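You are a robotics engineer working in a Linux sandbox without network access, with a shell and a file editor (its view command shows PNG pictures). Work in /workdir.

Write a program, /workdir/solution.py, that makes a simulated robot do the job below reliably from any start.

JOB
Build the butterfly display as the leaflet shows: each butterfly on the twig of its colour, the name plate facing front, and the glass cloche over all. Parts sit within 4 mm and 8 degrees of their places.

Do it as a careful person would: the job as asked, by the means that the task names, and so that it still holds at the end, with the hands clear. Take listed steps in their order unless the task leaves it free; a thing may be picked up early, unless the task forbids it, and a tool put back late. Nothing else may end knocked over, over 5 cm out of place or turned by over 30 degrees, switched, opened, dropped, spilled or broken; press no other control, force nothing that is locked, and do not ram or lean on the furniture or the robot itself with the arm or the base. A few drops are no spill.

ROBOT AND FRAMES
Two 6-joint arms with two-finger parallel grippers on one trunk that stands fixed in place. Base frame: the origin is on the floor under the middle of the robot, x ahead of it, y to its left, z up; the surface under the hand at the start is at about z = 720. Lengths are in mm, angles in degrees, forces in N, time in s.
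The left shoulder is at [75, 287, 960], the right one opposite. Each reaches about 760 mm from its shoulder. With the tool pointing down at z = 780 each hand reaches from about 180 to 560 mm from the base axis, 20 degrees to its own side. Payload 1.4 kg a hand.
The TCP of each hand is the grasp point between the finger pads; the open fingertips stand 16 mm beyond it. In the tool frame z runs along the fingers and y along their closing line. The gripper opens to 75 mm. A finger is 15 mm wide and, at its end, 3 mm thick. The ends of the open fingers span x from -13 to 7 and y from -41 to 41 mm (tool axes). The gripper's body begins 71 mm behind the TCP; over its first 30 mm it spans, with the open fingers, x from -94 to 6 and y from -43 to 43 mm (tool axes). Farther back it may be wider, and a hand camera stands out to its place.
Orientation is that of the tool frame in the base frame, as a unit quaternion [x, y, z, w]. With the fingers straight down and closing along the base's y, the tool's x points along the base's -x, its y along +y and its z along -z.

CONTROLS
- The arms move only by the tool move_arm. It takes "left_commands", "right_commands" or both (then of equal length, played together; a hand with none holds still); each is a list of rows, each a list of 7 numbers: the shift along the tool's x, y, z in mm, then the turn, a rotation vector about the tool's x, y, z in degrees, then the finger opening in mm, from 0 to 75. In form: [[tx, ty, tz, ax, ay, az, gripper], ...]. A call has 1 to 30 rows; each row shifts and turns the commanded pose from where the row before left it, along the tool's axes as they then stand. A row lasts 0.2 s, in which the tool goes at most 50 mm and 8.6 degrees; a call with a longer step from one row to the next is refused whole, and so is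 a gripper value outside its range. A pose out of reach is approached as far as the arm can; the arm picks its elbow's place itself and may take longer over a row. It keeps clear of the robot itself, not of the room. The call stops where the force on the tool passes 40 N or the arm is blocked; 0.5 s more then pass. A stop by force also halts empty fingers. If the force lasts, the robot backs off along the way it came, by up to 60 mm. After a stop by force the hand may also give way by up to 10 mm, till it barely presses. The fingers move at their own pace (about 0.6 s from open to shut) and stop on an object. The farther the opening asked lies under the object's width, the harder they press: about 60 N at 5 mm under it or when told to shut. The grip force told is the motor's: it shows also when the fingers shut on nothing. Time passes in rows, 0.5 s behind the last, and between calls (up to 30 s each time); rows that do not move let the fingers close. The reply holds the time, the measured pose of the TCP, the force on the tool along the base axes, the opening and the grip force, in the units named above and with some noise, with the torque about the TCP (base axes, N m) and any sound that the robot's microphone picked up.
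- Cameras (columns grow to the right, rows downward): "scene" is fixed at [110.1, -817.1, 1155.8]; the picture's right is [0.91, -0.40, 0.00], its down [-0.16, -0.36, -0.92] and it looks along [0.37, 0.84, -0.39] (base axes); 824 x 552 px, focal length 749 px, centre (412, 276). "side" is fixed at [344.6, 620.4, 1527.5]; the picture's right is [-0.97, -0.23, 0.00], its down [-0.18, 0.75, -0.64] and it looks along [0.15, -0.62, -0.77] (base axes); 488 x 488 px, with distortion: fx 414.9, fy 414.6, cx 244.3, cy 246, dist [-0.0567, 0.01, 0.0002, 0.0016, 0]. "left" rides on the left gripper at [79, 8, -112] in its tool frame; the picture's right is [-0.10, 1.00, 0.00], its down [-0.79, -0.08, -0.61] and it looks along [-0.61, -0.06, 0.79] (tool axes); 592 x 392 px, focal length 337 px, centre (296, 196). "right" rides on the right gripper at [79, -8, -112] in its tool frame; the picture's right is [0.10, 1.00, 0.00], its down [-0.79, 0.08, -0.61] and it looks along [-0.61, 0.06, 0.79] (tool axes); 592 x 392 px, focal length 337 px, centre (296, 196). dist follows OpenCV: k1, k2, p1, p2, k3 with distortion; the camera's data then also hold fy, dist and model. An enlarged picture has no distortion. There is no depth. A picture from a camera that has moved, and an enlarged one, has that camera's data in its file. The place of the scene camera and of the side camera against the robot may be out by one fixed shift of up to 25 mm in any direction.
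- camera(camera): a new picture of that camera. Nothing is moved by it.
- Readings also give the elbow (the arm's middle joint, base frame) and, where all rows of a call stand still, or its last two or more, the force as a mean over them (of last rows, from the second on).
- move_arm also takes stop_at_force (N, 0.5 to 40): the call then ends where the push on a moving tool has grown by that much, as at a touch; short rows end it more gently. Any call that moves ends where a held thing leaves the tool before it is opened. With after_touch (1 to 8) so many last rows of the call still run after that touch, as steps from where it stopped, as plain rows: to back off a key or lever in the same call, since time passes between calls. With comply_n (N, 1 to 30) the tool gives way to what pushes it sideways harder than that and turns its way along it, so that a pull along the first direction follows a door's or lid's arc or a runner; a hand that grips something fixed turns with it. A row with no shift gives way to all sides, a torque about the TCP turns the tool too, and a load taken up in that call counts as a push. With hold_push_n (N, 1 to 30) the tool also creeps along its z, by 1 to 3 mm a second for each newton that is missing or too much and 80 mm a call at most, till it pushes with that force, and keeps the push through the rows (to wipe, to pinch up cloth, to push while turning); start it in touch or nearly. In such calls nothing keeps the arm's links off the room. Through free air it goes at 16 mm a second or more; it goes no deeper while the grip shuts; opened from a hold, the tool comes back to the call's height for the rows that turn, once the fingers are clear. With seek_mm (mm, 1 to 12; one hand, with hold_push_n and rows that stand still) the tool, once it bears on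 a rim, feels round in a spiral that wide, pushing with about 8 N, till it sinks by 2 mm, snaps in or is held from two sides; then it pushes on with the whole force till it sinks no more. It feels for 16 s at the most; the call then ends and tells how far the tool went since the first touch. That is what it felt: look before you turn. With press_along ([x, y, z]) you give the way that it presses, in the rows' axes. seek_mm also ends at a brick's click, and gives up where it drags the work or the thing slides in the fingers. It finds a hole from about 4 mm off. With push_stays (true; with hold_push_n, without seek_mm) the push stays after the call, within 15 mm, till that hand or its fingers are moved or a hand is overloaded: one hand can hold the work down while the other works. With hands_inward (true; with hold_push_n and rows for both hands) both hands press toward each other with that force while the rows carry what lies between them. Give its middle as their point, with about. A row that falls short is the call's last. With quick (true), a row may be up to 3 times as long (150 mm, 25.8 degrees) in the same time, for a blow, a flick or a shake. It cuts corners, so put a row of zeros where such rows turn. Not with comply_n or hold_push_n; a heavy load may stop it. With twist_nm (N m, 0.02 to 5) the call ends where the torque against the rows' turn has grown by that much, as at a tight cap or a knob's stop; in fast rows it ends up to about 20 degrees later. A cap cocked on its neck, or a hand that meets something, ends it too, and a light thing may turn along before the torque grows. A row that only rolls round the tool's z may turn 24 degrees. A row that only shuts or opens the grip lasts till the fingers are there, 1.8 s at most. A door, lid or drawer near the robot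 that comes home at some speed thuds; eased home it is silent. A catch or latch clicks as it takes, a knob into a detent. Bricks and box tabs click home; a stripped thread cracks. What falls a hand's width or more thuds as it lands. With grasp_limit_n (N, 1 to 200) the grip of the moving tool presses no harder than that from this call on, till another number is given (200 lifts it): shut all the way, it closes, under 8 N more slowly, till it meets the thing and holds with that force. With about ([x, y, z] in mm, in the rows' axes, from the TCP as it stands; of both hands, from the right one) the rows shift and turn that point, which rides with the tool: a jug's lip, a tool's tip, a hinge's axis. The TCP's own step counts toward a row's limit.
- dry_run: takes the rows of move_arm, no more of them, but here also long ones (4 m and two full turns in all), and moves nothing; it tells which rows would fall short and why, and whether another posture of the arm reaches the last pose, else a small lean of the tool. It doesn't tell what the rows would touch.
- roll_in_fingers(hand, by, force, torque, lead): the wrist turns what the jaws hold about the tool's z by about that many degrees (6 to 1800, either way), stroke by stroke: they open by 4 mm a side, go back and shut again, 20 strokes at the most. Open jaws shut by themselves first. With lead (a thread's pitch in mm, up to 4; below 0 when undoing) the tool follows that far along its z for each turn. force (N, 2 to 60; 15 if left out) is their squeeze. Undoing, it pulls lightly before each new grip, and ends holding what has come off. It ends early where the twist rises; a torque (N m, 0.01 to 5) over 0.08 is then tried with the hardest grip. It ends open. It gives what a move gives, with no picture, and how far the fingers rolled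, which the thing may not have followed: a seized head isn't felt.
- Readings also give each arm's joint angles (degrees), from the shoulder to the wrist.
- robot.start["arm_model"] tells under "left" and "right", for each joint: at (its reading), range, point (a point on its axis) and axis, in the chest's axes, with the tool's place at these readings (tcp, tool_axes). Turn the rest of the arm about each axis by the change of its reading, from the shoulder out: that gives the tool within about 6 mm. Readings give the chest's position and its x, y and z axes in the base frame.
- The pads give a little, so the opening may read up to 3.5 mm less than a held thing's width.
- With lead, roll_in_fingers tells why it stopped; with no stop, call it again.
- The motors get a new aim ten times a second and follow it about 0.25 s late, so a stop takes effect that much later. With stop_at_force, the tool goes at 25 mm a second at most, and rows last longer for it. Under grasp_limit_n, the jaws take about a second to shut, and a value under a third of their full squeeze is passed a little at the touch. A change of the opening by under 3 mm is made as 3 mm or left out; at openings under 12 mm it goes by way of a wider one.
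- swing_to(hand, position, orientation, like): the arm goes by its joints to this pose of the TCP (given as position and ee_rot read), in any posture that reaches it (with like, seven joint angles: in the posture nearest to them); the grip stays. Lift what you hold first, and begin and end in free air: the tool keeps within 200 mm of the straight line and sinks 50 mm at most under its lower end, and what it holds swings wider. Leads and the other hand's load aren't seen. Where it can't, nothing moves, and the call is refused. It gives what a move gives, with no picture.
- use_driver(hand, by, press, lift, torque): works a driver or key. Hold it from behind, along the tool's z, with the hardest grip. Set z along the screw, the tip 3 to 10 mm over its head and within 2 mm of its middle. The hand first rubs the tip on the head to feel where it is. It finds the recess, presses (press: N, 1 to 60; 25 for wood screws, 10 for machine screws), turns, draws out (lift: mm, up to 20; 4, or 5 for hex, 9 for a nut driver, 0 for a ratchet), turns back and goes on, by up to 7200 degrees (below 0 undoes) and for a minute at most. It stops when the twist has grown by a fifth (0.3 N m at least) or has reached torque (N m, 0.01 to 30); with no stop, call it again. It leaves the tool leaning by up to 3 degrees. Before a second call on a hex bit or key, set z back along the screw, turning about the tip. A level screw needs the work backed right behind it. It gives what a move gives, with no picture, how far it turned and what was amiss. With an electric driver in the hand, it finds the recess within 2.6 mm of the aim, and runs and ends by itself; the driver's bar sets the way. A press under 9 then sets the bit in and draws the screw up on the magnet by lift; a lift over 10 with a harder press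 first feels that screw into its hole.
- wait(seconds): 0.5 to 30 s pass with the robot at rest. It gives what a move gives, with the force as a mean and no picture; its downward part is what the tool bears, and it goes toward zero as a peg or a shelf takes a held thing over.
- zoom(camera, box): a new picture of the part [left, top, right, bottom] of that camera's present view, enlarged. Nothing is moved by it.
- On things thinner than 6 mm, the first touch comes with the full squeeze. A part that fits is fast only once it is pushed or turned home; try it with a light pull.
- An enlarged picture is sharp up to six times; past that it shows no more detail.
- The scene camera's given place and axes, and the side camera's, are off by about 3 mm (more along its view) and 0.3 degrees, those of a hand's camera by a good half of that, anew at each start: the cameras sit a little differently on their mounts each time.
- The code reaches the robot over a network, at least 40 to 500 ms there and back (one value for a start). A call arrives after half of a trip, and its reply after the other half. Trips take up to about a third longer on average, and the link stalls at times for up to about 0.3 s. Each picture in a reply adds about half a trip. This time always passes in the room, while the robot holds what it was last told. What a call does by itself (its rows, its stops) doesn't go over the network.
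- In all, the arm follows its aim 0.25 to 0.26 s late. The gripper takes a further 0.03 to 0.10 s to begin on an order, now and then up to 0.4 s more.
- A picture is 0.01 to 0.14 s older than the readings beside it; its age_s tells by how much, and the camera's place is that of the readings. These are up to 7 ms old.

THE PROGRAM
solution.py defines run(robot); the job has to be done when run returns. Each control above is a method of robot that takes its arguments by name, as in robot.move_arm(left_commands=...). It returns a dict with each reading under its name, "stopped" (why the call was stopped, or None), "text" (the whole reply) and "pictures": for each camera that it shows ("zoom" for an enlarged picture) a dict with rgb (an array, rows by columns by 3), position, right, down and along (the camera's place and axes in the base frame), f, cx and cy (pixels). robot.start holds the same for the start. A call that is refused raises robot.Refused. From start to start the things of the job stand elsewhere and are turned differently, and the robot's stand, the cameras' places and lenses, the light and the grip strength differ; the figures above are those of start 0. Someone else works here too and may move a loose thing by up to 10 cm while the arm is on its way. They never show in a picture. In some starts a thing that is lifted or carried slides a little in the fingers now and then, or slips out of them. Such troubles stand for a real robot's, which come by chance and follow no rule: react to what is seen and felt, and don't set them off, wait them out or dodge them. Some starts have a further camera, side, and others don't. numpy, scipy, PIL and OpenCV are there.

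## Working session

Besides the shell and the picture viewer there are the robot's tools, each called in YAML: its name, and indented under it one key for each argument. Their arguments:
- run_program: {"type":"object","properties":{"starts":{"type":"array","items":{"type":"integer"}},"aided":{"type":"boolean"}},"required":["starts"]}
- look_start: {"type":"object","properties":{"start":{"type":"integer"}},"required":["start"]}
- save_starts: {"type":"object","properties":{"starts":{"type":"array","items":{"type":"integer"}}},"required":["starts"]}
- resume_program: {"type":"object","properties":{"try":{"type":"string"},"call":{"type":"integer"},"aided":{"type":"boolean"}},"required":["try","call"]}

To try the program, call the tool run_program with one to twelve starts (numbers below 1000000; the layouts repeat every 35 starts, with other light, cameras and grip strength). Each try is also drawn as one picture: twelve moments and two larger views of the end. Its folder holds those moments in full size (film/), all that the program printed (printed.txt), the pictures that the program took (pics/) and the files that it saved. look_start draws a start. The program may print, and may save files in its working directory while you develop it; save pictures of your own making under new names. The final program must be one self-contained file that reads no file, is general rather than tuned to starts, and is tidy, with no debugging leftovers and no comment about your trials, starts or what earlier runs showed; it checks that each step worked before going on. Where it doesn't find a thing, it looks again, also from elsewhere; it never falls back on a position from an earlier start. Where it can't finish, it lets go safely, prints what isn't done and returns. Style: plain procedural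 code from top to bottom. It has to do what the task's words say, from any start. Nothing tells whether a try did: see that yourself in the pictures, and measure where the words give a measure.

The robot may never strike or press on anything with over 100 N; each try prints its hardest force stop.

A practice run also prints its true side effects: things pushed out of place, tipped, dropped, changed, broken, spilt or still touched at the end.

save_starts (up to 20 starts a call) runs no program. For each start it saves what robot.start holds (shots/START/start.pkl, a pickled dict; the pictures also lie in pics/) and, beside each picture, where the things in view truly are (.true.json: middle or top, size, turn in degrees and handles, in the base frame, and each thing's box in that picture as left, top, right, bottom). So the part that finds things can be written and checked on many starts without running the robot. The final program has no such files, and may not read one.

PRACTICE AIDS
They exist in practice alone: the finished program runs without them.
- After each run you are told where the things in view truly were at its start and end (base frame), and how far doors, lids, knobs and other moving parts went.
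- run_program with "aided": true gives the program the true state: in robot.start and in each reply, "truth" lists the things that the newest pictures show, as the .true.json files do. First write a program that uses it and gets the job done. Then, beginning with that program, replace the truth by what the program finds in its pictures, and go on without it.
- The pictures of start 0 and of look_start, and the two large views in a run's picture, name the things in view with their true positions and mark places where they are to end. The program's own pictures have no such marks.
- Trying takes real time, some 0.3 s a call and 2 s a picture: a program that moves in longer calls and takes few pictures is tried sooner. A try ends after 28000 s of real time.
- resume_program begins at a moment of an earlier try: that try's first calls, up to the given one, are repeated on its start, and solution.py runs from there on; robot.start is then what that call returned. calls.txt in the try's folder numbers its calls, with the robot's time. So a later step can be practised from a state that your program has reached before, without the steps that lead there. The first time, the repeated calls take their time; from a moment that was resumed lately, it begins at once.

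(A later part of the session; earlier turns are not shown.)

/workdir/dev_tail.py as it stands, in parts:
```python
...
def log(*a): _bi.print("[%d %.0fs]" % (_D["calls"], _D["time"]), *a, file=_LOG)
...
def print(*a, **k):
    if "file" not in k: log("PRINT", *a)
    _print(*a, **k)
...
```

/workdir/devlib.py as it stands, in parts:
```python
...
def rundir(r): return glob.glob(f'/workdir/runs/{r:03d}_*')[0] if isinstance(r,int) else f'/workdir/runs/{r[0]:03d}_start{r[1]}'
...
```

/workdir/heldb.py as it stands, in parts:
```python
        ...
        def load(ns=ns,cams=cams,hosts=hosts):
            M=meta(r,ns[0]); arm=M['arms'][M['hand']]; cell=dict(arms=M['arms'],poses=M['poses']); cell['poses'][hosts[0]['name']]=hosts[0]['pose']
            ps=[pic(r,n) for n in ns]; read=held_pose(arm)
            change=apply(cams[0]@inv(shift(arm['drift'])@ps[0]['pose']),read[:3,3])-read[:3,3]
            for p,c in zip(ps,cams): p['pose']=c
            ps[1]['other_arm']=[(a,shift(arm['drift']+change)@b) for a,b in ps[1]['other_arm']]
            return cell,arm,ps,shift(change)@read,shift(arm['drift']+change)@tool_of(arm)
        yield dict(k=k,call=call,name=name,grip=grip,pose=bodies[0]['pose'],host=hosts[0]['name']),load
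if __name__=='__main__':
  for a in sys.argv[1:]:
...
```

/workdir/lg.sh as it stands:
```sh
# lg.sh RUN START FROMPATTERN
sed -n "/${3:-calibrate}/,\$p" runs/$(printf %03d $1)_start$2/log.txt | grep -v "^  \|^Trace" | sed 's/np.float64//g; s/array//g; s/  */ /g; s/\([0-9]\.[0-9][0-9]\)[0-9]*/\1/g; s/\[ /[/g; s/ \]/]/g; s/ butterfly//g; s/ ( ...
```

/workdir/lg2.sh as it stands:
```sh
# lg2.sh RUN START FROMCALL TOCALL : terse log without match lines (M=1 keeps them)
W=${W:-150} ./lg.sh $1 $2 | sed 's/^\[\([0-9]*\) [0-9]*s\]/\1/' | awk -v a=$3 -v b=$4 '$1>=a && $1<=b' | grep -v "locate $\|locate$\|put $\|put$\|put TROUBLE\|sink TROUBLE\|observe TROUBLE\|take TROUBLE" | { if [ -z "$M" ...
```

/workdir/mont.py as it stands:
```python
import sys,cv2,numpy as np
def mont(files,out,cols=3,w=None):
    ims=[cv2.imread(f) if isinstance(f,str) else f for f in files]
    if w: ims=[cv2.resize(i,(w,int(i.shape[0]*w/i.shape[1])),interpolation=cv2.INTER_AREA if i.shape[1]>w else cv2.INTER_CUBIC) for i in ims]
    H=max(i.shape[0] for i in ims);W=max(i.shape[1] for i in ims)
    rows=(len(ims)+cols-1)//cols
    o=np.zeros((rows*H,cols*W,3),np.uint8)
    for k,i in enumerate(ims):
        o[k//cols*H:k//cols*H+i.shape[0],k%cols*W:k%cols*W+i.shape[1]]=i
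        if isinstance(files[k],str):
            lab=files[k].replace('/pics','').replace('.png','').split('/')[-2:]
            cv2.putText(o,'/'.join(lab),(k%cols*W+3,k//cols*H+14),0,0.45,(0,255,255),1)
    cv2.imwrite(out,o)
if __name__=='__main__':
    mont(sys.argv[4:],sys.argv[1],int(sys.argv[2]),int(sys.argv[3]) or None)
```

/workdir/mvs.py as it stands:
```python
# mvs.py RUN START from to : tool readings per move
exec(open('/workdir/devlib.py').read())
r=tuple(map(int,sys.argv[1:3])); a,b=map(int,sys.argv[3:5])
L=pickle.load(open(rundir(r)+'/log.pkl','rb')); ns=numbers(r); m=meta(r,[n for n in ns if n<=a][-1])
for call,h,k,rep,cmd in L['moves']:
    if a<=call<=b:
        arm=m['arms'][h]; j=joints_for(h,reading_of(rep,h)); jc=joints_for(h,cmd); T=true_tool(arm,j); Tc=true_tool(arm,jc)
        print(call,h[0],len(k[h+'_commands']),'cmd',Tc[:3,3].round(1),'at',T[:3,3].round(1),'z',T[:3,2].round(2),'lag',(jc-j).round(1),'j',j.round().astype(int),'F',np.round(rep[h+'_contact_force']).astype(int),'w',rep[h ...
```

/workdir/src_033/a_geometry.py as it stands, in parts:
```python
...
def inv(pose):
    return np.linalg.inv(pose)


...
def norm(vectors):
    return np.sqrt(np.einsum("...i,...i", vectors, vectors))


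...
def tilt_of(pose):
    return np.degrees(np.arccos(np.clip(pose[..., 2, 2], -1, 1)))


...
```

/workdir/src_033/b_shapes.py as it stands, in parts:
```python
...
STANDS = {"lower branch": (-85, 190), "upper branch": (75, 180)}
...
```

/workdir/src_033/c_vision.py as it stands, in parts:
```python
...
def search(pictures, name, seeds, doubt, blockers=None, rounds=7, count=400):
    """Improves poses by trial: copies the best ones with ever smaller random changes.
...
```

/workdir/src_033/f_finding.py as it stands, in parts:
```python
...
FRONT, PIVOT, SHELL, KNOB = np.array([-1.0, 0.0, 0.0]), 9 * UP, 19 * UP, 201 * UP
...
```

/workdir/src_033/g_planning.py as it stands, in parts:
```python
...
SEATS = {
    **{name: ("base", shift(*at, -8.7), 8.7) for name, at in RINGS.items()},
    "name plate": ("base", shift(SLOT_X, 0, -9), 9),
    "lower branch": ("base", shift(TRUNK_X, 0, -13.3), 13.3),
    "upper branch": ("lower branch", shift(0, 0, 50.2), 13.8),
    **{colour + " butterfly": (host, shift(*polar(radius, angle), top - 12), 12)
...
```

```bash
cd /workdir && cat src/f_finding.py
```

```text
# ----------------------------------------------------------------- finding

BUTTERFLIES = [colour + " butterfly" for colour in (*LOWER_SLEEVES, *UPPER_SLEEVES)]
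KEY_COLOURS = {"lower branch": ("green", "blue", "orange"), "upper branch": ("purple", "teal", "pink"),
               "toadstool": ("red",), "snail": ("shell",), "fir cone": ("scales",), "name plate": ("gold",),
               **{name: (name.split()[0], "brown") for name in BUTTERFLIES}}
LEFT_PLACES = [(60, 180), (-130, 190), (-140, 380), (-40, 480)]
RIGHT_PLACES = [(-110, -30), (0, -170), (-50, -330)]
ALL_PLACES = [(x, y) for x in (-150, 50) for y in range(-400, 501, 180)]
LIKELY, SURE = 0.38, 0.55
STANDING, SLIDING, TIGHT = (3, 3, 1, 0.1, 0.1, 0.1), (6, 6, 0.1, 0.01, 0.01, 3), (0.3, 0.04)
FRONT, PIVOT, SHELL, KNOB = np.array([-1.0, 0.0, 0.0]), 9 * UP, 19 * UP, 201 * UP
HOLDERS = {"name plate": shift([(-140, 0, -31)]),
           **dict.fromkeys(BUTTERFLIES, shift([(*at, -31.4) for at in RACK_HOLES]))}
ATTITUDES = frame(Rotation.random(900, 0).as_matrix())
UPRIGHTS = spin(2, np.arange(0, 360, 10.0))
SWEEP = shift(sheet((-120, -120, 0), (240, 0, 0), (0, 240, 0), 6))
STABLE_TILTS = {"fir cone": (0, 90), "snail": (0, 90, 57), "toadstool": (0, 76, 156)}


def attitudes_of(name):
    """Sets of attitudes in which a part may lie."""
    if name in STABLE_TILTS:
        return [turns @ spin(1, tilt) for tilt in STABLE_TILTS[name]
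                for turns in np.split(UPRIGHTS, 3 if tilt == 90 else 1)]
    return [UPRIGHTS, ATTITUDES]


def tumbled(pose):
    """The snail standing and lying in all directions, with its shell where it is."""
    attitudes = np.r_[UPRIGHTS[:1], UPRIGHTS[::3] @ spin(1, 82)]
    return shift(apply(pose, SHELL)) @ attitudes @ shift(-SHELL)


def plausibility(name, pose):
    """Below 1 for a pose in which a part would not rest by itself."""
    unsteady = min(abs(tilt_of(pose) - tilt) for tilt in STABLE_TILTS.get(name, [tilt_of(pose)]))
    return np.interp(unsteady, (15, 35), (1, 0.75))


def best_first(name, found):
    """Sorts (pose, rating) guesses by how well they are rated and how well the part would rest so."""
    return sorted(found, key=lambda guess: -guess[1] * plausibility(name, guess[0]))


def middle_of(name, pose):
    return apply(pose, SHAPES[name]["middle"])


def focus_of(name, pose, margin):
    """The middle and the radius of the ball that a close picture of a part has to show."""
    if name == "cloche":
        return apply(pose, KNOB), 27 + margin
    return middle_of(name, pose), SHAPES[name]["radius"] + margin


def in_sight(picture, points, blockers=()):
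    seen = inside(picture, project(picture, points))
    seen[seen] = ~unseen(picture, points[seen], blockers)
    return seen


def height_over_floor(name, poses):
    corners = SHAPES[name]["hull"]["corners"] @ np.swapaxes(poses[..., :3, :3], -1, -2) + poses[..., None, :3, 3]
    return (corners[..., 2] - floor_under(corners)).min(axis=-1)


def is_free(point, known):
    """Whether a point lies clear of the known things."""
    return all(norm(apply(pose, SHAPES[name]["cloud"]) - point).min() > 6
               for name, pose in known.items() if name != "tray")


def glimpses(pictures, colour, size, known):
    """Points at which patches of a colour, about size mm across, line up in the pictures."""
    heights, lines = np.arange(-42, 150, 2.0), []
    pieces = [piece for name, pose in known.items() if name != "tray" for piece in placed_pieces(name, pose)]
    alike = [(pose @ piece["middle"])[:3] for piece, pose in pieces if piece["colour"] == colour]
    for picture in pictures:
        eye = picture["pose"][:3, 3]
        for ray, area in zip(*blobs(picture, colour, (0.3 * size / 700) ** 2)):
            line = eye + np.outer((heights - eye[2]) / min(ray[2], -0.3), ray)
            explained = any(norm(np.cross(point - eye, ray)) < 7 for point in alike)
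            if ray[2] < -0.3 and 0.35 < np.sqrt(area) * norm(line[0] - eye) / size < 3 and not explained:
                lines.append(np.c_[line, np.full(len(line), 0.6 if hidden(eye, line[:1], pieces)[0] else 1)])
    if not lines:
        return []
    points, weights = np.split(np.concatenate(lines[:300]), [3], axis=1)
    agreed, count = np.zeros(len(points)), np.full(len(points), 1.0)
    for picture in pictures:
        near, wide = (patch_likeness(picture, colour, points, share * size) for share in (0.6, 3))
        seen = in_sight(picture, points)
        agreed, count = agreed + seen * (near - wide), count + seen
    scores = (weights[:, 0] * agreed / count * (np.abs(points[:, 0] + 10) < 280) * (np.abs(points[:, 1]) < 650)
              * ((points[:, 2] < 45) | (norm(points[:, :2]) < 110)))
    chosen = []
    for index in np.argsort(-scores)[:1500]:
        point = points[index]
        if scores[index] > 0.07 and len(chosen) < 7 and all(norm(point - each) > size for each in chosen):
            if is_free(point, known):
                chosen.append(point)
    return chosen


def wing_colour(pictures, name, pose, spot_sets):
    """The colour that most of a butterfly's wing spots show, if any shows clearly."""
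    wings = [spots[(colours == name.split()[0]) & (spots[:, 6] > 0)] for spots, colours in spot_sets]
    votes = {colour: colour_scores(pictures, [(spots, np.full(len(spots), colour)) for spots in wings],
                                   pose[None], 0.5)[0] for colour in (*LOWER_SLEEVES, *UPPER_SLEEVES)}
    return max(votes, key=votes.get) if max(votes.values()) > 0.3 else None


def rating_of(name, fit, blockers):
    """From 0 to 1, how well the pictures bear out a fitted part's outline and each of its colours."""
    pictures, pose = fit["pictures"], fit["pose"]
    spot_sets = [spots_in_sight(picture, name, pose, blockers) for picture in pictures]
    shares = [(max(agreed[0], 0) + 3) / (seen[0] + 5)
              for colour, (agreed, seen) in colour_tallies(pictures, spot_sets, pose[None], 0.5).items()
              if colour not in FAINT] or [0.6]
    rating = np.sqrt(np.exp(np.mean(np.log(shares))) * fit["support"])
    if name in BUTTERFLIES and pose[2, 3] < 10:
        rating *= {name.split()[0]: 1, None: 0.75}.get(wing_colour(pictures, name, pose, spot_sets), 0.4)
    return rating


def match(cell, pictures, name, pose, doubt, slack=(0.9, 0.15)):
    """Fits a part near a pose to the pictures; gives its pose and a rating from 0 to 1."""
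    blockers = standing_pieces(cell, [name])
    starts = [pose, search(pictures, name, [pose], doubt, blockers)[0]]
    if name == "snail" and len(pictures) > 1:
        starts += [*pose @ UPRIGHTS[6::6], *starts[1] @ UPRIGHTS[3::6]]
    fits = [fit_edges(pictures, name, start, doubt, blockers, slack=slack) for start in starts]
    return max(((fit["pose"], rating_of(name, fit, blockers)) for fit in fits), key=lambda guess: guess[1])


def note_move(cell, name, change):
    """Notes that a thing has moved, and with it all that is seated on it."""
    cell["poses"][name] = change @ cell["poses"][name]
    for part in cell["done"]:
        if SEATS[part][0] == name and part in cell["poses"]:
            note_move(cell, part, change)


def host_fit(pictures, host, pose, blockers, reaches=NEAR):
    """Fits the cameras to a host that stands at a pose; a branch may have turned and tipped in its socket."""
    return fit_edges(pictures, host, pose, (0.1, 2 if host in STANDS else 0.3), blockers, reaches,
                     (reaches[0] / 2, 0.15))


def host_starts(picture, host, pose, blockers):
    """The poses from which a host is sought, each with its reaches and a handicap; the likeliest first."""
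    yield pose, NEAR, 0
    by_colour = search([picture], host, [pose], (6, 0.1), blockers)[0]
    handicap = 0.03 + 0.006 * norm(middle_of(host, by_colour) - middle_of(host, pose))
    yield by_colour, NEAR, handicap
    if host in STANDS:
        turns = np.r_[np.outer((0, -4, 4, -8, 8), UP), ring(4, 0, sides=6)]
        for start, extra in ((pose, 0), (by_colour, handicap)):
            pivot = apply(start, PIVOT)
            upright = moved(start, np.r_[0, 0, 0, turn_of(swing(start[:3, 2], UP))], pivot)
            for turned in moved(upright, np.c_[0 * turns, turns], pivot):
                yield turned, NEAR, 0.04 + extra
    yield pose, FAR, 0.2 if host in STANDS else 0.05


def registered(cell, pictures, host, blockers=()):
    """The pictures with their cameras placed by a host that they show; None if they do not show it.

    A picture in which the host should be seen, but is not, is marked as adrift.
    """
    known, blockers = cell["poses"][host], standing_pieces(cell, [host]) + list(blockers)
    enough, fits = 0.35 if host == "base" else 0.5, []
    for picture in pictures:
        best = dict(support=enough, pose=known, pictures=[picture])
        for start, reaches, handicap in host_starts(picture, host, known, blockers):
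            fit = host_fit([picture], host, start, blockers, reaches)
            best = max(best, dict(fit, support=fit["support"] - handicap), key=lambda each: each["support"])
            if best["support"] > 0.72 or not fit["sought"][0]:
                break
        fits.append(best)
    if all(each["support"] == enough for each in fits):
        return None
    joint = []
    for pose in (each["pose"] for each in fits if each["support"] > enough):
        views = [dict(each["pictures"][0], pose=shift(middle_of(host, pose) - middle_of(host, each["pose"]))
                      @ each["pictures"][0]["pose"]) for each in fits]
        joint.append(host_fit(views, host, pose, blockers))
    fit = max(joint, key=lambda each: each["support"])
    if host in STANDS:
        note_move(cell, host, shift(apply(known, PIVOT) - apply(fit["pose"], PIVOT)) @ fit["pose"] @ inv(known))
    return [dict(view, pose=cell["poses"][host] @ inv(fit["pose"]) @ view["pose"], adrift=adrift)
            for view, adrift in zip(fit["pictures"], fit["found"] < 0.8 * enough * (fit["sought"] - 10))]


def follow_leads(cell, pictures, name, leads, known):
    """The poses clear of known things that (point, seed poses, weight) leads come to, with ratings, best first."""
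    found = []
    for point, seeds, weight in leads:
        views = [picture for picture in pictures if in_sight(picture, point[None])[0]]
        views = sorted(views, key=lambda view: norm(view["pose"][:3, 3] - point))[:4]
        if name in STABLE_TILTS and views and norm(point[:2]) > 110:
            way = unit(sum(unit(view["pose"][:3, 3] - point) for view in views))
            seeds = np.r_[seeds, shift(np.outer(-height_over_floor(name, seeds), way / way[2])) @ seeds]
        heights = height_over_floor(name, seeds)
        seeds = seeds[(heights > -8) & ((heights < 20) | (norm(point[:2]) < 110))]
        if len(seeds) and views:
            doubt = (2, 8) if len(seeds) > 1 else (1, 2)
            pose, score = search(views, name, seeds, doubt, rounds=5, count=160)
            if is_free(middle_of(name, pose), known):
                found.append((pose, score * weight, views))
    found = sorted(found, key=lambda guess: -guess[1])[:5]
    return best_first(name, [match(cell, views, name, pose, (2, 6)) for pose, _, views in found])


def guesses(cell, pictures, name):
    """Poses that a part may have anywhere in these pictures, with their ratings, best first."""
    if name == "cloche":
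        return [cloche_guess(cell, pictures)]
    leads = [(middle_of(name, pose), pose[None], 1) for pose in HOLDERS.get(name, ())]
    found = follow_leads(cell, pictures, name, leads, {})
    known = {other: pose for other, pose in cell["poses"].items() if other not in (name, "cloche")}
    for colour in KEY_COLOURS[name]:
        if found and found[0][1] * plausibility(name, found[0][0]) > 0.68:
            break
        corners = np.concatenate([piece["corners"] for piece in SHAPES[name]["pieces"] if piece["colour"] == colour])
        key, size = (corners.min(axis=0) + corners.max(axis=0)) / 2, min(np.ptp(corners, axis=0).max(), 25)
        leads = [(point, shift(point) @ turns @ shift(-key), 0.95 ** rank)
                 for rank, point in enumerate(glimpses(pictures, colour, size, known)) for turns in attitudes_of(name)]
        found = best_first(name, found + follow_leads(cell, pictures, name, leads, known))
    return found


def cloche_guess(cell, pictures):
    """The pose of the cloche upright on the tray, found by its rim, and its rating."""
    places = shift(sheet((-150, 100, TRAY), (330, 0, 0), (0, 430, 0), 4))
    scores = colour_scores(pictures, [SPOTS["cloche"]] * len(pictures), places, 3)
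    pose, _ = search(pictures, "cloche", places[np.argsort(-scores)[:25]], (2, 2, 0.5, 0, 0, 0))
    return match(cell, pictures, "cloche", pose, STANDING)


def nearer_arm(cell, point):
    return min(cell["arms"].values(), key=lambda arm: norm(apply(arm["mount"], SHOULDER[arm["hand"]]) - point))


def survey(cell, places, count, side=np.zeros(3), arm=None):
    """Wide pictures of these places on the table, by this arm or else by the nearer one."""
    pictures = []
    for place in places:
        point = np.r_[place, -20.0]
        pictures += look_at(cell, arm or nearer_arm(cell, point), point, 150, count, (340, 400), side)
    return pictures


def mind_cloche(cell, point):
    """Looks where the cloche stands now, if a hand at this point could meet it."""
    known = cell["poses"].get("cloche", shift(50, 350, TRAY))[:3, 3]
    if norm((point - known)[:2]) < 330:
        pictures = look_at(cell, nearer_arm(cell, known), known, 190, 2, (380, 420, 460))
        pose, rating = cloche_guess(cell, pictures)
        if rating > SURE - 0.1:
            cell["poses"]["cloche"] = pose


def follow_base(cell, pictures):
    """Notes where the base stands, if the pictures show that it has been moved; tells whether they show it."""
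    known = cell["poses"]["base"]
    places = {name: inv(known) @ cell["poses"][name] for name in cell["done"]}

    def fit_from(start):
        blockers = [piece for name, place in places.items() for piece in placed_pieces(name, start @ place)]
        return fit_edges(pictures, "base", start, SLIDING, blockers, FAR)

    def best_of(poses):
        scores = sum(colour_scores(pictures, [SPOTS[name]] * len(pictures), poses @ place, 2)
                     for name, place in dict(places, base=np.eye(4)).items())
        return poses[scores.argmax()]

    fit = fit_from(known)
    if fit["support"] < 0.6:
        fit = fit_from(best_of(SWEEP @ known))
        fit = fit_from(best_of(fit["pose"] @ spin(2, np.arange(-60, 60, 1.5))))
    change = inv(known) @ fit["pose"]
    if fit["support"] > 0.6 and (norm(change[:2, 3]) > 2.5 or abs(turn_of(change)[2]) > 1.5):
        note_move(cell, "base", fit["pose"] @ inv(known))
    return fit["support"] > 0.6


def seek_base(cell):
    """Looks for the base with a free hand, round where it was last seen."""
    arm = next(arm for arm in cell["arms"].values() if not arm["holds"])
    follow_base(cell, look_at(cell, arm, cell["poses"]["base"][:3, 3], 190, 3, (380, 420, 460)))


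def survey_tray(cell, arm, places, side=np.zeros(3)):
    """Pictures of places on the tray; where the base stood off its place, the arm's frame is set by the tray."""
    pictures = survey(cell, places, 2, side, arm)
    swept = search(pictures, "tray", SWEEP @ spin(2, heading(arm["mount"][:, 0])), (4, 4, 0, 0, 0, 2))[0]
    fits = [fit_edges(pictures, "tray", start, SLIDING, reaches=FAR)
            for start in (np.eye(4), inv(cell["poses"]["base"]), swept)]
    best = max(fits, key=lambda fit: fit["support"])
    if best["support"] < fits[0]["support"] + 0.15 or norm(best["pose"][:2, 3]) < 8:
        return pictures
    arm["mount"] = inv(best["pose"]) @ arm["mount"]
    cell["poses"]["base"] = inv(best["pose"])
    return survey(cell, places, 2, side, arm)


def take_stock(cell):
    """Looks over the tray and notes where each part lies, or seems to."""
    pictures = survey_tray(cell, cell["arms"]["left"], LEFT_PLACES)
    pose, rating = cloche_guess(cell, pictures)
    if rating > SURE - 0.1:
        cell["poses"]["cloche"] = pose
    pictures += survey_tray(cell, cell["arms"]["right"], RIGHT_PLACES, FRONT)
    for name in sorted(KEY_COLOURS, key=lambda name: name in RINGS):
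        for pose, rating in guesses(cell, pictures, name)[:1]:
            if rating > LIKELY:
                cell["poses"][name] = pose


def inspect(cell, name, pose):
    """Looks closely at a place where a part should be; tells whether it is there."""
    (point, radius), host = focus_of(name, pose, 25), SEATS[name][0]
    near = host in cell["poses"] and norm(seat_of(cell, name)[:3, 3] - pose[:3, 3]) < 15
    arm, side = nearer_arm(cell, point), pose[:3, :3] @ FRONT * (name in HOLDERS and not near)
    if name == "cloche" and not near:
        pictures = look_at(cell, arm, pose[:3, 3], 105, 3, (300, 350, 400, 450))
    else:
        pictures = look_at(cell, arm, point, radius, 2 + (name in RINGS), (200, 250, 320, 380),
                           -side if side[2] < -0.4 else side)
    if near:
        pictures = registered(cell, pictures, host, placed_pieces(name, pose)) or pictures
    pose, rating = match(cell, pictures, name, pose, STANDING if name == "cloche" else (2, 5))
    if rating * plausibility(name, pose) < (SURE if near else 0.72):
        pose, rating = best_first(name, [(pose, rating)] + guesses(cell, pictures, name))[0]
    if name == "snail" and not near:
        pose, rating = best_first(name, [match(cell, pictures, name, each, (2, 6))
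                                         for each in (pose, *tumbled(pose))])[0]
    if name in RINGS and tilt_of(pose) < 22 and not near:
        pose = moved(pose, np.r_[0, 0, 0, turn_of(swing(pose[:3, 2], UP))], middle_of(name, pose))
    sure = rating > SURE - 0.1 * (name == "cloche")
    if sure:
        cell["poses"][name] = pose
    return sure


def locate(cell, name):
    """Makes sure where a part lies: where it was last seen, else round there, else anywhere."""
    if name in cell["poses"]:
        last = cell["poses"][name] if name == "cloche" else cell["poses"].pop(name)
        cell["hints"][name] = middle_of(name, last)[:2]
        if inspect(cell, name, last):
            return
    hint = cell["hints"].get(name, (-40, -250 if name in HOLDERS else 300))
    for place in [hint] + sorted(ALL_PLACES, key=lambda place: norm(np.subtract(place, hint))):
        for pose, rating in guesses(cell, survey(cell, [place], 3), name)[:2]:
            if rating > LIKELY and inspect(cell, name, pose):
                return
    raise Trouble("it was not found")
```

```bash
cd /workdir && export OMP_NUM_THREADS=1 && M=1 W=170 ./lg2.sh 34 83 420 462; python3 mvs.py 34 83 430 445 | cut -c1-170
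```

```text
421 registered #128 [420, 421] lower branch s0.82 tilt 1.0 yaw 0.9 [0.4 0. 0.7] [0.5 -2.8 0.6]
421 fit_held #129 s0.74 d[-0.3 -0.1 -0.4 0. 0.2 -0.]
421 observe off [0.4 0.3 7.2 0.2 -0.1 -0.1] drift [-0.1 -0.4 0.2]
424 registered #130 [423, 424] lower branch s0.84 tilt 0.8 yaw 1.2 [0.1 0.3 0.8] [0.6 -2.5 0.7]
424 fit_held #131 s0.77 d[0.4 -0.4 -0.3 -0.3 -0.4 0.]
424 observe off [-0.2 -0.6 0.3 -0.2 -0.1 -0.3] drift [-0.4 -0.1 0.3]
424 sink [-0.6 -0.6 -0.2]
429 registered #132 [428, 429] lower branch s0.84 tilt 0.9 yaw 1.2 [0.5 -2.3 0.9] [-0.4 -0.4 -1.1]
429 match #133 [428, 429] white [44.6 25.3 21.4 -0.7 -2.8 1.1] d[0.2 -0.8 0.2 -1.1 -3.5 -0.1] r0.52 s0.73
429 is_seated white True [0.1 -0.8 0.2 -1.2 -3.6 -0.1]
429 ===== green
433 match #134 [431, 433] green [55.3 -140.2 -32.4 0. 0.7 -0.] d[0.1 -0.3 0.2 0.3 0.6 -0.8] r0.81 s0.77
433 is_seated green False [8. -116.1 -52.1 -0.4 -0. -1.2]
433 plan green merit -2 right [0 0 20] y-90 p-10
435 match #135 [435] green [55.4 -141.6 -33. 0. 0.3 -0.1] d[0.1 -1.4 -0.6 0. -0.5 -0.1] r0.45 s0.81
437 match #136 [437] green [55.4 -141.2 -33.5 0.1 -0.1 -0.2] d[0. 0.4 -0.4 0.1 -0.3 -0.1] r0.47 s0.80
437 is_seated green False [8.1 -117. -53.2 -0.3 -0.8 -1.4]
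441 take width 10.4
448 registered #137 [447, 448] lower branch s0.82 tilt 1.0 yaw 1.1 [-0.3 -0.5 -1.1] [0.6 -1.5 0.7]
448 fit_held #138 s0.69 d[1.4 -0. 6.3 -0.7 -1.8 -0.1]
448 observe off [1.6 -0. 29.9 -0.8 -1.6 -0.3] drift [-0.3 -0.4 -1.1]
451 registered #139 [450, 451] lower branch s0.81 tilt 0.9 yaw 1.2 [-0.3 -0.2 0.1] [0.6 -1.5 0.7]
451 fit_held #140 s0.71 d[0.2 0.3 0.1 -0.2 -0.4 -0.]
451 observe off [-0.8 -0.2 16.8 -0.3 -0.4 0.1] drift [-0.6 -0.6 -1.]
455 registered #141 [454, 455] lower branch s0.80 tilt 1.0 yaw 1.2 [0.1 -0. 0.] [0.8 -1.8 0.5]
455 fit_held #142 s0.70 d[-1. 0.6 0.5 0.3 1. 0.1]
455 observe off [-0. 0.3 6.6 -0.1 0.3 0.3] drift [-0.4 -0.6 -0.9]
458 registered #143 [457, 458] lower branch s0.79 tilt 0.8 yaw 0.5 [0.3 -0.6 -0.6] [1.1 -2. 0.5]
458 fit_held #144 s0.70 d[-0.7 0.5 0.8 -0.6 0.9 -0.]
458 observe off [-0.6 0.2 1.6 -0.8 0.7 -0.] drift [-0.3 -1.2 -1.5]
458 sink [-0.2 0.3 1.3]
430 r 16 cmd [  23.4 -117.9   58.8] at [  24.1 -117.1   56.7] z [ 0.44 -0.32 -0.84] lag [ 0.1 -0.5  0.5 -0.3 -0.4 -0.2] j [ 16  35  98  29 -25  47] F [ 5  1 -1] w 22.6 
432 r 9 cmd [  17.3 -147.5   58.7] at [  17.  -146.3   57.3] z [ 0.53  0.11 -0.84] lag [-0.3 -0.4  0.4 -0.4  0.5 -0.6] j [  6  28 112  11   3  -4] F [-1  0  0] w 22.6 
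434 r 21 cmd [  55.3 -151.2   42.7] at [  56.2 -151.1   45.5] z [-0.01  0.18 -0.98] lag [-0.   0.3  0.1 -0.2  0.1 -0.3] j [-3 56 64 65 10 88] F [2 0 1] w 25.6 
436 r 6 cmd [  54.3 -146.4   17.7] at [  55.4 -146.7   20.6] z [-0.01  0.18 -0.98] lag [ 0.   0.5 -0.2  0.2  0.1 -0.3] j [-3 58 67 61 10 88] F [0 0 1] w 25.6 
438 r 4 cmd [  53.8 -143.3    4.3] at [  55.1 -143.9    7.6] z [-0.    0.18 -0.98] lag [ 0.1  0.4  0.  -0.1 -0.1 -0.2] j [-3 58 69 57 11 88] F [ 0 -1  1] w 25.6 
439 r 3 cmd [  53.7 -141.8   -3. ] at [  55.6 -142.2    0.1] z [ 0.    0.18 -0.98] lag [ 0.1  0.4  0.1  0.  -0.1 -0.2] j [-2 59 69 56 11 88] F [ 0 -1  1] w 25.6 
440 r 2 cmd [  53.7 -141.8   -3. ] at [  54.7 -141.9   -3.5] z [ 0.    0.18 -0.98] lag [ 0.   0.2 -0.6  0.8 -0.1 -0.4] j [-2 59 69 55 11 89] F [ 2 -1  0] w 10.7 
441 r 2 cmd [  53.7 -141.8   -3. ] at [  55.1 -141.8   -2.7] z [-0.    0.18 -0.98] lag [ 0.  -0.1  0.2  0.1 -0.1 -0.2] j [-2 59 69 56 11 88] F [1 0 0] w 10.4 
442 r 6 cmd [  56.3 -141.9   19.1] at [  54.1 -141.5   13.8] z [-0.01  0.18 -0.98] lag [-0.  -0.5 -0.3  0.2  0.  -0.3] j [-2 58 68 59 11 88] F [ 1  0 -1] w 10.4 
443 r 4 cmd [  57.  -142.7   37.6] at [  56.1 -141.9   33.1] z [-0.    0.18 -0.98] lag [-0.1 -0.7  0.3 -0.2  0.  -0.4] j [-2 56 66 62 11 88] F [0 0 0] w 10.4 
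444 r 10 cmd [ 45.1 -25.8  83.3] at [ 45.3 -23.8  85.9] z [-0.02  0.19 -0.98] lag [-0.2  0.4 -0.2  0.2 -0.  -0.5] j [ 12  53  61  69  11 102] F [-8 -1 -1] w 10.4 
445 r 4 cmd [ 46.  -29.6  75.7] at [ 47.2 -27.6  79. ] z [-0.02  0.18 -0.98] lag [-0.2  0.3  0.2 -0.   0.1 -0.6] j [ 11  53  61  68  11 101] F [0 0 1] w 10.4 
```

```bash
cd /workdir && export OMP_NUM_THREADS=1 && cat > t.py <<'EOF'
exec(open('/workdir/devlib.py').read())
R=[];O=[]
for d in sorted(glob.glob('/workdir/runs/03[34]_start*')+glob.glob('/workdir/runs/027_start*')):
    M=pickle.load(open(d+'/log.pkl','rb'))['moves']; rows=[]
    for i,(call,h,k,rep,cmd) in enumerate(M):
        if k.get('grasp_limit_n')==40 and M[i+1][2].get('grasp_limit_n')==200:
            a=np.array(M[i-1][3][h+'_position']); b=np.array(rep[h+'_position']); c=np.array(M[i+1][3][h+'_position'])
            rows.append(np.r_[cmd[:3,3]-a,b-a,c-a])
        if i and M[i-1][1]==h and M[i-1][2][h+'_commands'][-1][6]==0 and k[h+'_commands'][0][6]>0:
            a=np.array(M[i-1][3][h+'_position']); b=np.array(rep[h+'_position']); O.append(np.r_[cmd[:3,3]-a,b-a])
    rows=np.array(rows); R+=list(rows); print(d[-11:],'cmd-at z',rows[:,2].round(1),'moved z',rows[:,5].round(1))
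R=np.array(R);O=np.array(O)
print(R.mean(0),R.std(0))
for j in range(3): p=np.polyfit(R[:,j],R[:,3+j],1); print(p,np.std(R[:,3+j]-np.polyval(p,R[:,j])))
print(O.mean(0),O.std(0))
for j in range(3): p=np.polyfit(O[:,j],O[:,3+j],1); print(p,np.std(O[:,3+j]-np.polyval(p,O[:,j])))
EOF
python3 t.py
```

```text
027_start36 cmd-at z [ 0.7 -0.1 -4.3  1.2  1.  -1.  -2.6 -3.4 -1.4  2.4] moved z [ 2.  -0.4 -1.4  2.8  0.5 -0.3 -1.3 -0.3 -0.1  2. ]
027_start40 cmd-at z [-1.9 -0.1 -2.7  4.1 -2.  -3.   0.7 -0.7 -0.2  1.6] moved z [ 0.1  0.4 -1.2  0.8 -0.6 -1.   0.   0.4  0.6  1.2]
027_start41 cmd-at z [-3.1 -4.2 -4.7 -4.1 -1.3 -2.7 -2.6 -1.5 -4.8 -5.8] moved z [-0.4  0.7  0.1 -0.7 -0.1 -0.8 -0.9  0.5 -0.1 -1.1]
027_start43 cmd-at z [ 2.9  0.6 -2.4 -1.  -0.7  1.5  2.8  2.1 -1.8] moved z [ 1.2 -0.7 -2.1 -0.4 -0.2  0.3  2.9 -0.3 -2.6]
027_start45 cmd-at z [-2.8 -1.7  2.2 -4.1 -2.3 -2.3 -1.8  2.8  0.3  7.4] moved z [-1.5  0.3  1.2 -1.  -0.8  0.4 -0.6  1.4  0.1  4.2]
027_start47 cmd-at z [-3.1 -2.2 -2.4 -2.   0.  -3.9  0.  -0.   1.7 -5.9] moved z [-0.7 -0.4 -0.8 -2.1  0.8 -1.9  0.2  0.4 -0.6 -1.2]
033_start79 cmd-at z [-1.5 -2.1 -4.  -2.9 -2.1 -2.6 -2.9 -2.3  1. ] moved z [-1.4 -0.8 -2.  -0.5 -0.3 -0.8 -0.9 -0.9  0.3]
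033_start86 cmd-at z [ 0.2 -1.5 -2.2  0.7 -0.3 -2.9 -0.4 -3.1 -3.9] moved z [ 0.5  0.2 -0.2 -1.3 -0.5 -1.3 -0.1 -0.1 -1.9]
033_start87 cmd-at z [-3.2 -1.6 -2.5  2.8 -2.5 -1.5 -2.8 -1.6 -1.9] moved z [-1.   0.5 -1.2  2.2  0.1 -0.5 -0.3  0.2 -1. ]
033_start89 cmd-at z [-3.8 -3.1 -3.9 -4.4 -2.  -3.3 -1.7 -2.4 -2.4] moved z [-2.  -0.2 -0.8 -1.9  0.  -1.  -0.1 -1.6 -1.4]
033_start90 cmd-at z [ 1.5 -1.2 -1.7  3.2 -1.1  0.2 -1.1 -2.6 -1.3] moved z [ 2.  -0.1  0.1  1.9 -0.6 -0.4  0.1 -1.3 -0.9]
033_start93 cmd-at z [-3.8 -3.7 -3.3 -4.  -2.9 -2.7 -0.7 -3.4 -4.8 -4.6] moved z [-0.7 -0.3  0.1 -1.9 -0.4  0.1 -3.   0.  -1.7 -0.3]
034_start70 cmd-at z [-2.2  2.5 -0.8 -2.3 -1.6 -1.6 -1.9 -1.1  2.1] moved z [-1.5  1.7  0.5 -0.5 -0.6  0.  -1.  -0.6  2.4]
034_start73 cmd-at z [ 1.5  2.  -1.7 -0.1  0.8 -3.3 -2.6  1.  -2.5  2.6] moved z [ 1.4  1.6 -0.1  1.   3.2  0.  -0.8  0.4  0.4  2. ]
034_start74 cmd-at z [-2.2 -2.7 -4.5 -0.3 -2.8 -3.4  0.6 -0.4] moved z [ 0.  -0.4 -0.4  1.8  0.5 -0.8 -0.9 -0.9]
034_start77 cmd-at z [-0.2  0.6  0.4  0.   3.3  0.7  1.2  1.9 -0.1] moved z [-0.7 -0.3  0.4 -1.1  0.1 -1.3 -0.4  0.2 -1.8]
034_start83 cmd-at z [ 0.2 -1.3 -3.  -2.9 -1.7  0.  -2.6 -0.  -0.3] moved z [ 0.4 -0.9 -3.7 -1.3 -0.1  0.6 -1.3 -0.3 -1.2]
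034_start88 cmd-at z [-3.5 -0.9 -0.9 -3.3 -2.1  2.4 -0.2 -2.1 -2.8 -2.3 -6.2 -2.3] moved z [-1.2 -0.3 -0.6  0.3  1.3  2.7  0.1 -0.5 -3.1 -0.7  0.   2.1]
[-0.21  0.52 -1.33  0.16  0.18 -0.21  0.16  0.22 -0.21] [1.27 1.34 2.17 0.54 0.59 1.19 0.53 0.53 1.19]
[0.14 0.19] 0.5142020310547941
[0.16 0.1 ] 0.5512447256874282
[0.34 0.23] 0.9359729011646059
[-0.12 -0.06 -2.02 -0.08 -0.03 -0.56] [1.32 1.26 2.37 0.63 0.44 1.14]
[ 0.19 -0.05] 0.5777739232222551
[ 0.09 -0.02] 0.4271635828997698
[ 0.2  -0.16] 1.0375828649823962
```

```bash
cd /workdir && export OMP_NUM_THREADS=1 && cat > t.py <<'EOF'
exec(open('/workdir/devlib.py').read())
import re
R=[]
for f in sorted(glob.glob('/workdir/v/held_*.pkl')):
    r=tuple(map(int,f[:-4].split('_')[1:])); C=pickle.load(open(f,'rb')); L=pickle.load(open(rundir(r)+'/log.pkl','rb')); M=L['moves']; rows=[]
    for g in sorted({c['grip'] for c in C}):
        cs=[c for c in C if c['grip']==g]
        if 'butter' not in cs[0]['name']: continue
        i=max(i for i,m in enumerate(M) if m[0]<cs[0]['call'] and m[2].get('grasp_limit_n')==40); h=M[i][1]
        mz=M[i][3][h+'_position'][2]-M[i-1][3][h+'_position'][2]
        fits=[f for f in L['fits'] if f[0]<M[i][0] and f[2][0]['name']==cs[0]['name']]
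        h0=inv(cs[0]['tool'])@cs[0]['start']; hs=np.median([(inv(h0)@inv(c['tool'])@c['pose'])[2,3] for c in cs])
        rows.append([hs,mz,fits[-1][2][0]['pose'][2,3]+31.4,fits[-3][2][0]['pose'][2,3]+31.4,(inv(h0)@[0,0,16,1])[2]-hs])
    rows=np.array(rows); R+=list(rows); print(r,rows.mean(0).round(1),'tip z',rows[:,4].round())
R=np.array(R); print(R.mean(0),R.std(0)); A=np.c_[R[:,1:4],np.ones(len(R))]; p=np.linalg.lstsq(A,R[:,0],rcond=None)[0]; print(p,np.std(R[:,0]-A@p))
EOF
python3 t.py
```

```text
(27, 36) [ 1.5  0.4 -0.7  0.  15.7] tip z [16. 15. 15. 17. 17. 17. 13. 17. 15. 15.]
(27, 40) [ 1.3  0.1  4.2  5.1 16.6] tip z [17. 17. 14. 18. 16. 16. 17. 16. 18. 17.]
(27, 43) [ 2.7 -0.2 -1.7 -1.  15. ] tip z [15. 16. 13. 12. 16. 16. 19. 15. 13.]
(27, 45) [ 1.1  0.4 -1.  -0.6 16.7] tip z [16. 17. 17. 16. 17. 17. 16. 17. 16. 19.]
(27, 47) [ 2.  -0.6  9.6 10.6 15.2] tip z [15. 15. 16. 12. 17. 16. 13. 17. 16. 14.]
(33, 79) [ 2.9 -0.8 -1.2 -0.4 13.8] tip z [13. 14. 12. 13. 14. 14. 14. 14. 15.]
(33, 86) [ 2.6 -0.5 -1.4 -0.5 15.7] tip z [16. 17. 16. 15. 16. 16. 16. 16. 14.]
(33, 87) [ 2.  -0.1 -1.  -0.4 15.6] tip z [15. 16. 14. 13. 18. 16. 17. 15. 17.]
(33, 89) [ 2.5 -1.  -0.9  0.1 15.3] tip z [14. 17. 15. 13. 17. 16. 15. 14. 15.]
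(33, 90) [ 1.8  0.1 -0.7 -0.5 15.7] tip z [17. 15. 16. 14. 16. 17. 16. 14. 16.]
(33, 93) [ 2.5 -0.8  9.4 10.8 15.1] tip z [16. 15. 15. 13. 17. 16. 13. 16. 13. 16.]
(34, 70) [ 2.2  0.  -0.6  0.1 15.7] tip z [13. 17. 15. 15. 15. 17. 15. 15. 19.]
(34, 73) [ 0.7  0.9 -0.8 -0.3 17.7] tip z [17. 18. 17. 18. 19. 17. 16. 17. 18. 19.]
(34, 74) [ 4.   0.2 -1.6 -0.3 13.7] tip z [16. 16. 16.  7.]
(34, 77) [ 2.2 -0.5 -0.8 -0.4 14.5] tip z [14. 14. 15. 14. 14. 14. 16. 15. 15.]
(34, 83) [ 3.3 -0.9 -1.7 -1.2 14.5] tip z [14. 15. 11. 13. 17. 17. 14. 15. 15.]
(34, 88) [ 1.3  0.   2.9  2.9 16.3] tip z [17. 16. 16. 15. 17. 17. 20. 16. 14. 18. 15. 14.]
[ 2.06 -0.2   0.93  1.61 15.55] [ 1.49  1.22 13.4  13.39  1.74]
[-0.76 -0.56  0.55  1.55] 1.09030514850566
```

```bash
cd /workdir && export OMP_NUM_THREADS=1 && cat > heldm.py <<'EOF'
exec(open('/workdir/devlib.py').read())
C=[]
for f in sorted(glob.glob('/workdir/v/held_*.pkl')):
    r=tuple(map(int,f[:-4].split('_')[1:])); cs=pickle.load(open(f,'rb'))
    for c in cs:
        c['r']=r; same=[o for o in cs if o['grip']==c['grip']]
        if r==(34,74) and c['call']>480: same=same[:2]
        c['ref']=np.median([(inv(o['tool'])@o['pose'])[:3,3] for o in same],axis=0); c['i']=[o['k'] for o in cs if o['grip']==c['grip']].index(c['k'])
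        c['err']=norm((inv(c['tool'])@c['poses'])[:,:3,3]-c['ref']); ch=inv(c['start'])@c['poses']; c['d']=norm(ch[:,:3,3]); c['t']=tilt_of(ch); C.append(c)
def merit(c,eq,pen=0.015,prior=7):
    S=c['sought'] if eq==0 else np.maximum(c['sought'],c['expect']) if eq==1 else np.maximum(c['sought'],0.8*c['expect']) if eq==2 else np.maximum(c['sought'],20)
    return (c['found'].sum(1)/(S.sum(1)+10)+((c['found']+prior)/(S+10)).mean(1))/2-pen*np.sqrt(c['d']+c['t'])
if __name__=='__main__':
  print(len(C))
  for n in (6,11):
    for eq,pen,prior in ((0,.015,7),(1,.015,7),(2,.015,7),(3,.015,7),(0,.015,3),(0,.015,0),(1,.03,7),(1,.015,3),(1,.03,3),(0,.03,3)):
        e=np.array([c['err'][merit(c,eq,pen,prior)[:n].argmax()] for c in C]); b=np.array(['butter' in c['name'] for c in C])
        print(n,eq,pen,prior,'butterfly',np.percentile(e[b],[50,90,99]).round(2),[(e[b]>t).sum() for t in (2,3,5)],'other',np.percentile(e[~b],[50,90,99]).round(2),[(e[~b]>t).sum() for t in (2,3,5)])
  for c in C:
    j=merit(c,1)[:6].argmax()
    if c['err'][j]>2.3: print(c['r'],c['k'],c['name'],c['i'],'err %.1f'%c['err'][j],c['found'][j],c['sought'][j],'best',c['err'].min().round(1),c['found'][c['err'].argmin()],c['sought'][c['err'].argmin()])
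  W=np.array([c['sought'][merit(c,1)[:6].argmax()][1] for c in C if 'butter' in c['name'] and c['i']<2]); print(np.percentile(W,[0,2,10,50]))
  W=np.array([c['found'][merit(c,1)[:6].argmax()][1] for c in C if 'butter' in c['name'] and c['i']<2]); print(np.percentile(W,[0,2,10,50]))
EOF
python3 heldm.py
```

```text
1232
6 0 0.015 7 butterfly [0.47 1.16 3.14] [np.int64(26), np.int64(9), np.int64(4)] other [0.35 0.95 2.44] [np.int64(9), np.int64(4), np.int64(0)]
6 1 0.015 7 butterfly [0.49 1.16 3.31] [np.int64(24), np.int64(11), np.int64(5)] other [0.37 0.98 2.5 ] [np.int64(10), np.int64(4), np.int64(1)]
6 2 0.015 7 butterfly [0.47 1.13 3.21] [np.int64(23), np.int64(10), np.int64(4)] other [0.35 0.95 2.44] [np.int64(9), np.int64(4), np.int64(0)]
6 3 0.015 7 butterfly [0.47 1.17 3.53] [np.int64(27), np.int64(10), np.int64(4)] other [0.35 0.95 2.44] [np.int64(9), np.int64(4), np.int64(0)]
6 0 0.015 3 butterfly [0.46 1.16 3.14] [np.int64(23), np.int64(9), np.int64(4)] other [0.35 0.95 2.51] [np.int64(11), np.int64(4), np.int64(0)]
6 0 0.015 0 butterfly [0.46 1.18 3.14] [np.int64(24), np.int64(9), np.int64(4)] other [0.35 0.95 2.51] [np.int64(11), np.int64(4), np.int64(0)]
6 1 0.03 7 butterfly [0.47 1.17 3.31] [np.int64(25), np.int64(11), np.int64(4)] other [0.35 0.96 2.5 ] [np.int64(11), np.int64(4), np.int64(0)]
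6 1 0.015 3 butterfly [0.49 1.18 3.31] [np.int64(25), np.int64(11), np.int64(5)] other [0.37 0.98 2.5 ] [np.int64(12), np.int64(4), np.int64(1)]
6 1 0.03 3 butterfly [0.47 1.16 3.31] [np.int64(25), np.int64(11), np.int64(4)] other [0.35 0.96 2.5 ] [np.int64(11), np.int64(4), np.int64(0)]
6 0 0.03 3 butterfly [0.45 1.1  3.09] [np.int64(24), np.int64(8), np.int64(4)] other [0.35 0.94 2.39] [np.int64(9), np.int64(4), np.int64(0)]
11 0 0.015 7 butterfly [0.49 1.15 3.41] [np.int64(21), np.int64(9), np.int64(5)] other [0.36 0.98 2.22] [np.int64(9), np.int64(4), np.int64(0)]
11 1 0.015 7 butterfly [0.51 1.1  2.65] [np.int64(14), np.int64(5), np.int64(1)] other [0.37 0.99 2.5 ] [np.int64(9), np.int64(4), np.int64(0)]
11 2 0.015 7 butterfly [0.49 1.1  2.33] [np.int64(14), np.int64(5), np.int64(1)] other [0.36 0.97 2.17] [np.int64(8), np.int64(4), np.int64(0)]
11 3 0.015 7 butterfly [0.49 1.14 2.67] [np.int64(20), np.int64(6), np.int64(2)] other [0.36 0.98 2.22] [np.int64(9), np.int64(4), np.int64(0)]
11 0 0.015 3 butterfly [0.49 1.12 2.8 ] [np.int64(17), np.int64(7), np.int64(3)] other [0.36 0.98 2.26] [np.int64(11), np.int64(4), np.int64(0)]
11 0 0.015 0 butterfly [0.48 1.12 2.53] [np.int64(16), np.int64(5), np.int64(1)] other [0.36 0.98 2.36] [np.int64(12), np.int64(4), np.int64(0)]
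11 1 0.03 7 butterfly [0.49 1.09 2.47] [np.int64(13), np.int64(4), np.int64(1)] other [0.35 0.97 2.5 ] [np.int64(11), np.int64(4), np.int64(0)]
11 1 0.015 3 butterfly [0.5  1.13 2.65] [np.int64(15), np.int64(5), np.int64(0)] other [0.37 0.99 2.5 ] [np.int64(12), np.int64(4), np.int64(0)]
11 1 0.03 3 butterfly [0.49 1.09 2.65] [np.int64(16), np.int64(5), np.int64(0)] other [0.35 0.97 2.5 ] [np.int64(11), np.int64(4), np.int64(0)]
11 0 0.03 3 butterfly [0.47 1.08 2.53] [np.int64(17), np.int64(5), np.int64(1)] other [0.35 0.96 2.22] [np.int64(9), np.int64(4), np.int64(0)]
(27, 36) 193 pink butterfly 0 err 4.3 [128.  57.] [153.  86.] best 0.4 [124.  58.] [159.  85.]
(27, 43) 105 white butterfly 0 err 3.2 [118.  93.] [138. 151.] best 0.4 [ 73. 119.] [ 91. 149.]
(27, 43) 165 orange butterfly 0 err 2.3 [122.  11.] [142.  43.] best 0.8 [115.  22.] [140.  32.]
(27, 43) 258 teal butterfly 0 err 3.3 [115.  49.] [135. 117.] best 0.5 [95. 97.] [113. 123.]
(27, 43) 281 red butterfly 0 err 3.3 [106.  59.] [135. 144.] best 0.5 [102. 106.] [132. 149.]
(27, 45) 108 blue butterfly 0 err 5.5 [126.  39.] [154. 106.] best 0.8 [113.  70.] [158.  79.]
(27, 47) 36 toadstool 0 err 5.6 [33. 25.] [43. 54.] best 1.3 [31. 28.] [43. 47.]
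(33, 79) 63 name plate 0 err 3.9 [55. 61.] [ 65. 126.] best 2.6 [19. 62.] [ 46. 125.]
(33, 86) 71 name plate 4 err 3.8 [43. 88.] [ 52. 109.] best 1.9 [37. 63.] [ 49. 114.]
(33, 86) 155 orange butterfly 2 err 3.3 [93.  8.] [125.  15.] best 1.1 [97.  2.] [127.  14.]
(33, 86) 254 red butterfly 0 err 2.6 [102. 107.] [140. 146.] best 0.3 [ 98. 110.] [134. 152.]
(33, 86) 256 red butterfly 1 err 2.5 [ 94. 110.] [141. 153.] best 0.8 [ 93. 109.] [134. 155.]
(33, 87) 215 yellow butterfly 4 err 2.9 [94. 37.] [126.  44.] best 1.1 [92. 39.] [137.  42.]
(33, 87) 248 red butterfly 0 err 2.9 [ 91. 116.] [138. 157.] best 1.8 [ 69. 123.] [ 89. 159.]
(33, 90) 69 name plate 0 err 3.5 [65. 88.] [ 90. 127.] best 2.2 [59. 47.] [ 80. 129.]
(33, 93) 65 name plate 1 err 2.4 [ 77. 109.] [ 91. 121.] best 0.2 [ 60. 113.] [ 62. 121.]
(34, 70) 117 blue butterfly 0 err 6.0 [139.  21.] [145.  93.] best 1.0 [126.  46.] [142.  63.]
(34, 74) 151 orange butterfly 3 err 8.1 [111.   0.] [150.   0.] best 1.4 [109.  13.] [149.  23.]
(34, 74) 153 orange butterfly 4 err 5.8 [100.   5.] [147.  13.] best 0.7 [100.  20.] [146.  30.]
(34, 74) 155 orange butterfly 5 err 8.6 [102.   5.] [144.  29.] best 0.5 [92. 46.] [145.  57.]
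(34, 83) 159 orange butterfly 0 err 2.3 [114.  13.] [149.  45.] best 0.6 [95. 30.] [141.  35.]
(34, 88) 91 lower branch 0 err 2.7 [363.  89.] [394. 391.] best 1.1 [351. 100.] [385. 386.]
(34, 88) 152 white butterfly 0 err 4.5 [145.  26.] [165.  65.] best 0.8 [143.  58.] [169.  70.]
(34, 88) 209 orange butterfly 0 err 2.7 [92. 98.] [140. 141.] best 1.3 [ 79. 103.] [ 97. 142.]
(34, 88) 211 orange butterfly 1 err 2.4 [ 39. 105.] [ 51. 142.] best 1.4 [ 62. 101.] [ 82. 143.]
(34, 88) 293 yellow butterfly 0 err 2.6 [93. 44.] [147.  80.] best 2.5 [84. 41.] [148.  76.]
(34, 88) 303 yellow butterfly 5 err 2.7 [75. 34.] [135.  48.] best 1.7 [66. 34.] [129.  50.]
(34, 88) 305 yellow butterfly 6 err 2.3 [78. 34.] [128.  37.] best 1.7 [74. 33.] [135.  36.]
[ 21.   32.   46.2 107.5]
[ 9.   15.26 41.   83.  ]
```

```bash
cd /workdir && export OMP_NUM_THREADS=1 && cat > t.py <<'EOF'
exec(open('/workdir/devlib.py').read())
import re
A=[]
for d in sorted(glob.glob('/workdir/runs/03[34]_start*')+glob.glob('/workdir/runs/02[567]_start*')):
    L=pickle.load(open(d+'/log.pkl','rb')); T=open(d+'/log.txt').read().split('\n')
    for i,l in enumerate(T):
        m=re.search(r'fit_held #(\d+)',l)
        if not m or 'observe off' not in T[i+1]: continue
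        k=int(m[1]); call,ns,b,_=L['fits'][k]; h=L['fits'][k-1][2][0]
        if h['name'] not in STANDS or ('74' in d[-2:] and call>522): continue
        off=np.array(re.search(r'off \[(.*?)\]',T[i+1])[1].split(),float); name=b[0]['name']
        if off[2]<13: continue
        p=SEATS[name][1][:3,3]; dz=(h['pose'][:3,:3]@(p-PIVOT)-(p-PIVOT))[2]
        A.append([dz,tilt_of(h['pose'])])
        if dz<-1.6 or tilt_of(h['pose'])>3: print(d[-11:],call,name,'dz %.1f tilt %.1f'%(dz,tilt_of(h['pose'])),off[:3])
A=np.array(A); print(len(A),np.percentile(A,[1,10,50,90,99],axis=0))
EOF
python3 t.py
```

```text
034_start74 494 orange butterfly dz -4.3 tilt 5.0 [ 0.6  2.4 19.5]
034_start74 500 orange butterfly dz -6.8 tilt 7.3 [ 1.3  0.6 20.1]
034_start74 515 orange butterfly dz -5.6 tilt 6.0 [-2.4  3.2 18.7]
034_start74 521 orange butterfly dz -7.2 tilt 7.8 [-2.8  1.9 19.4]
731 [[-0.78  0.05]
 [-0.54  0.17]
 [-0.2   0.55]
 [ 0.11  0.87]
 [ 0.31  1.52]]
```

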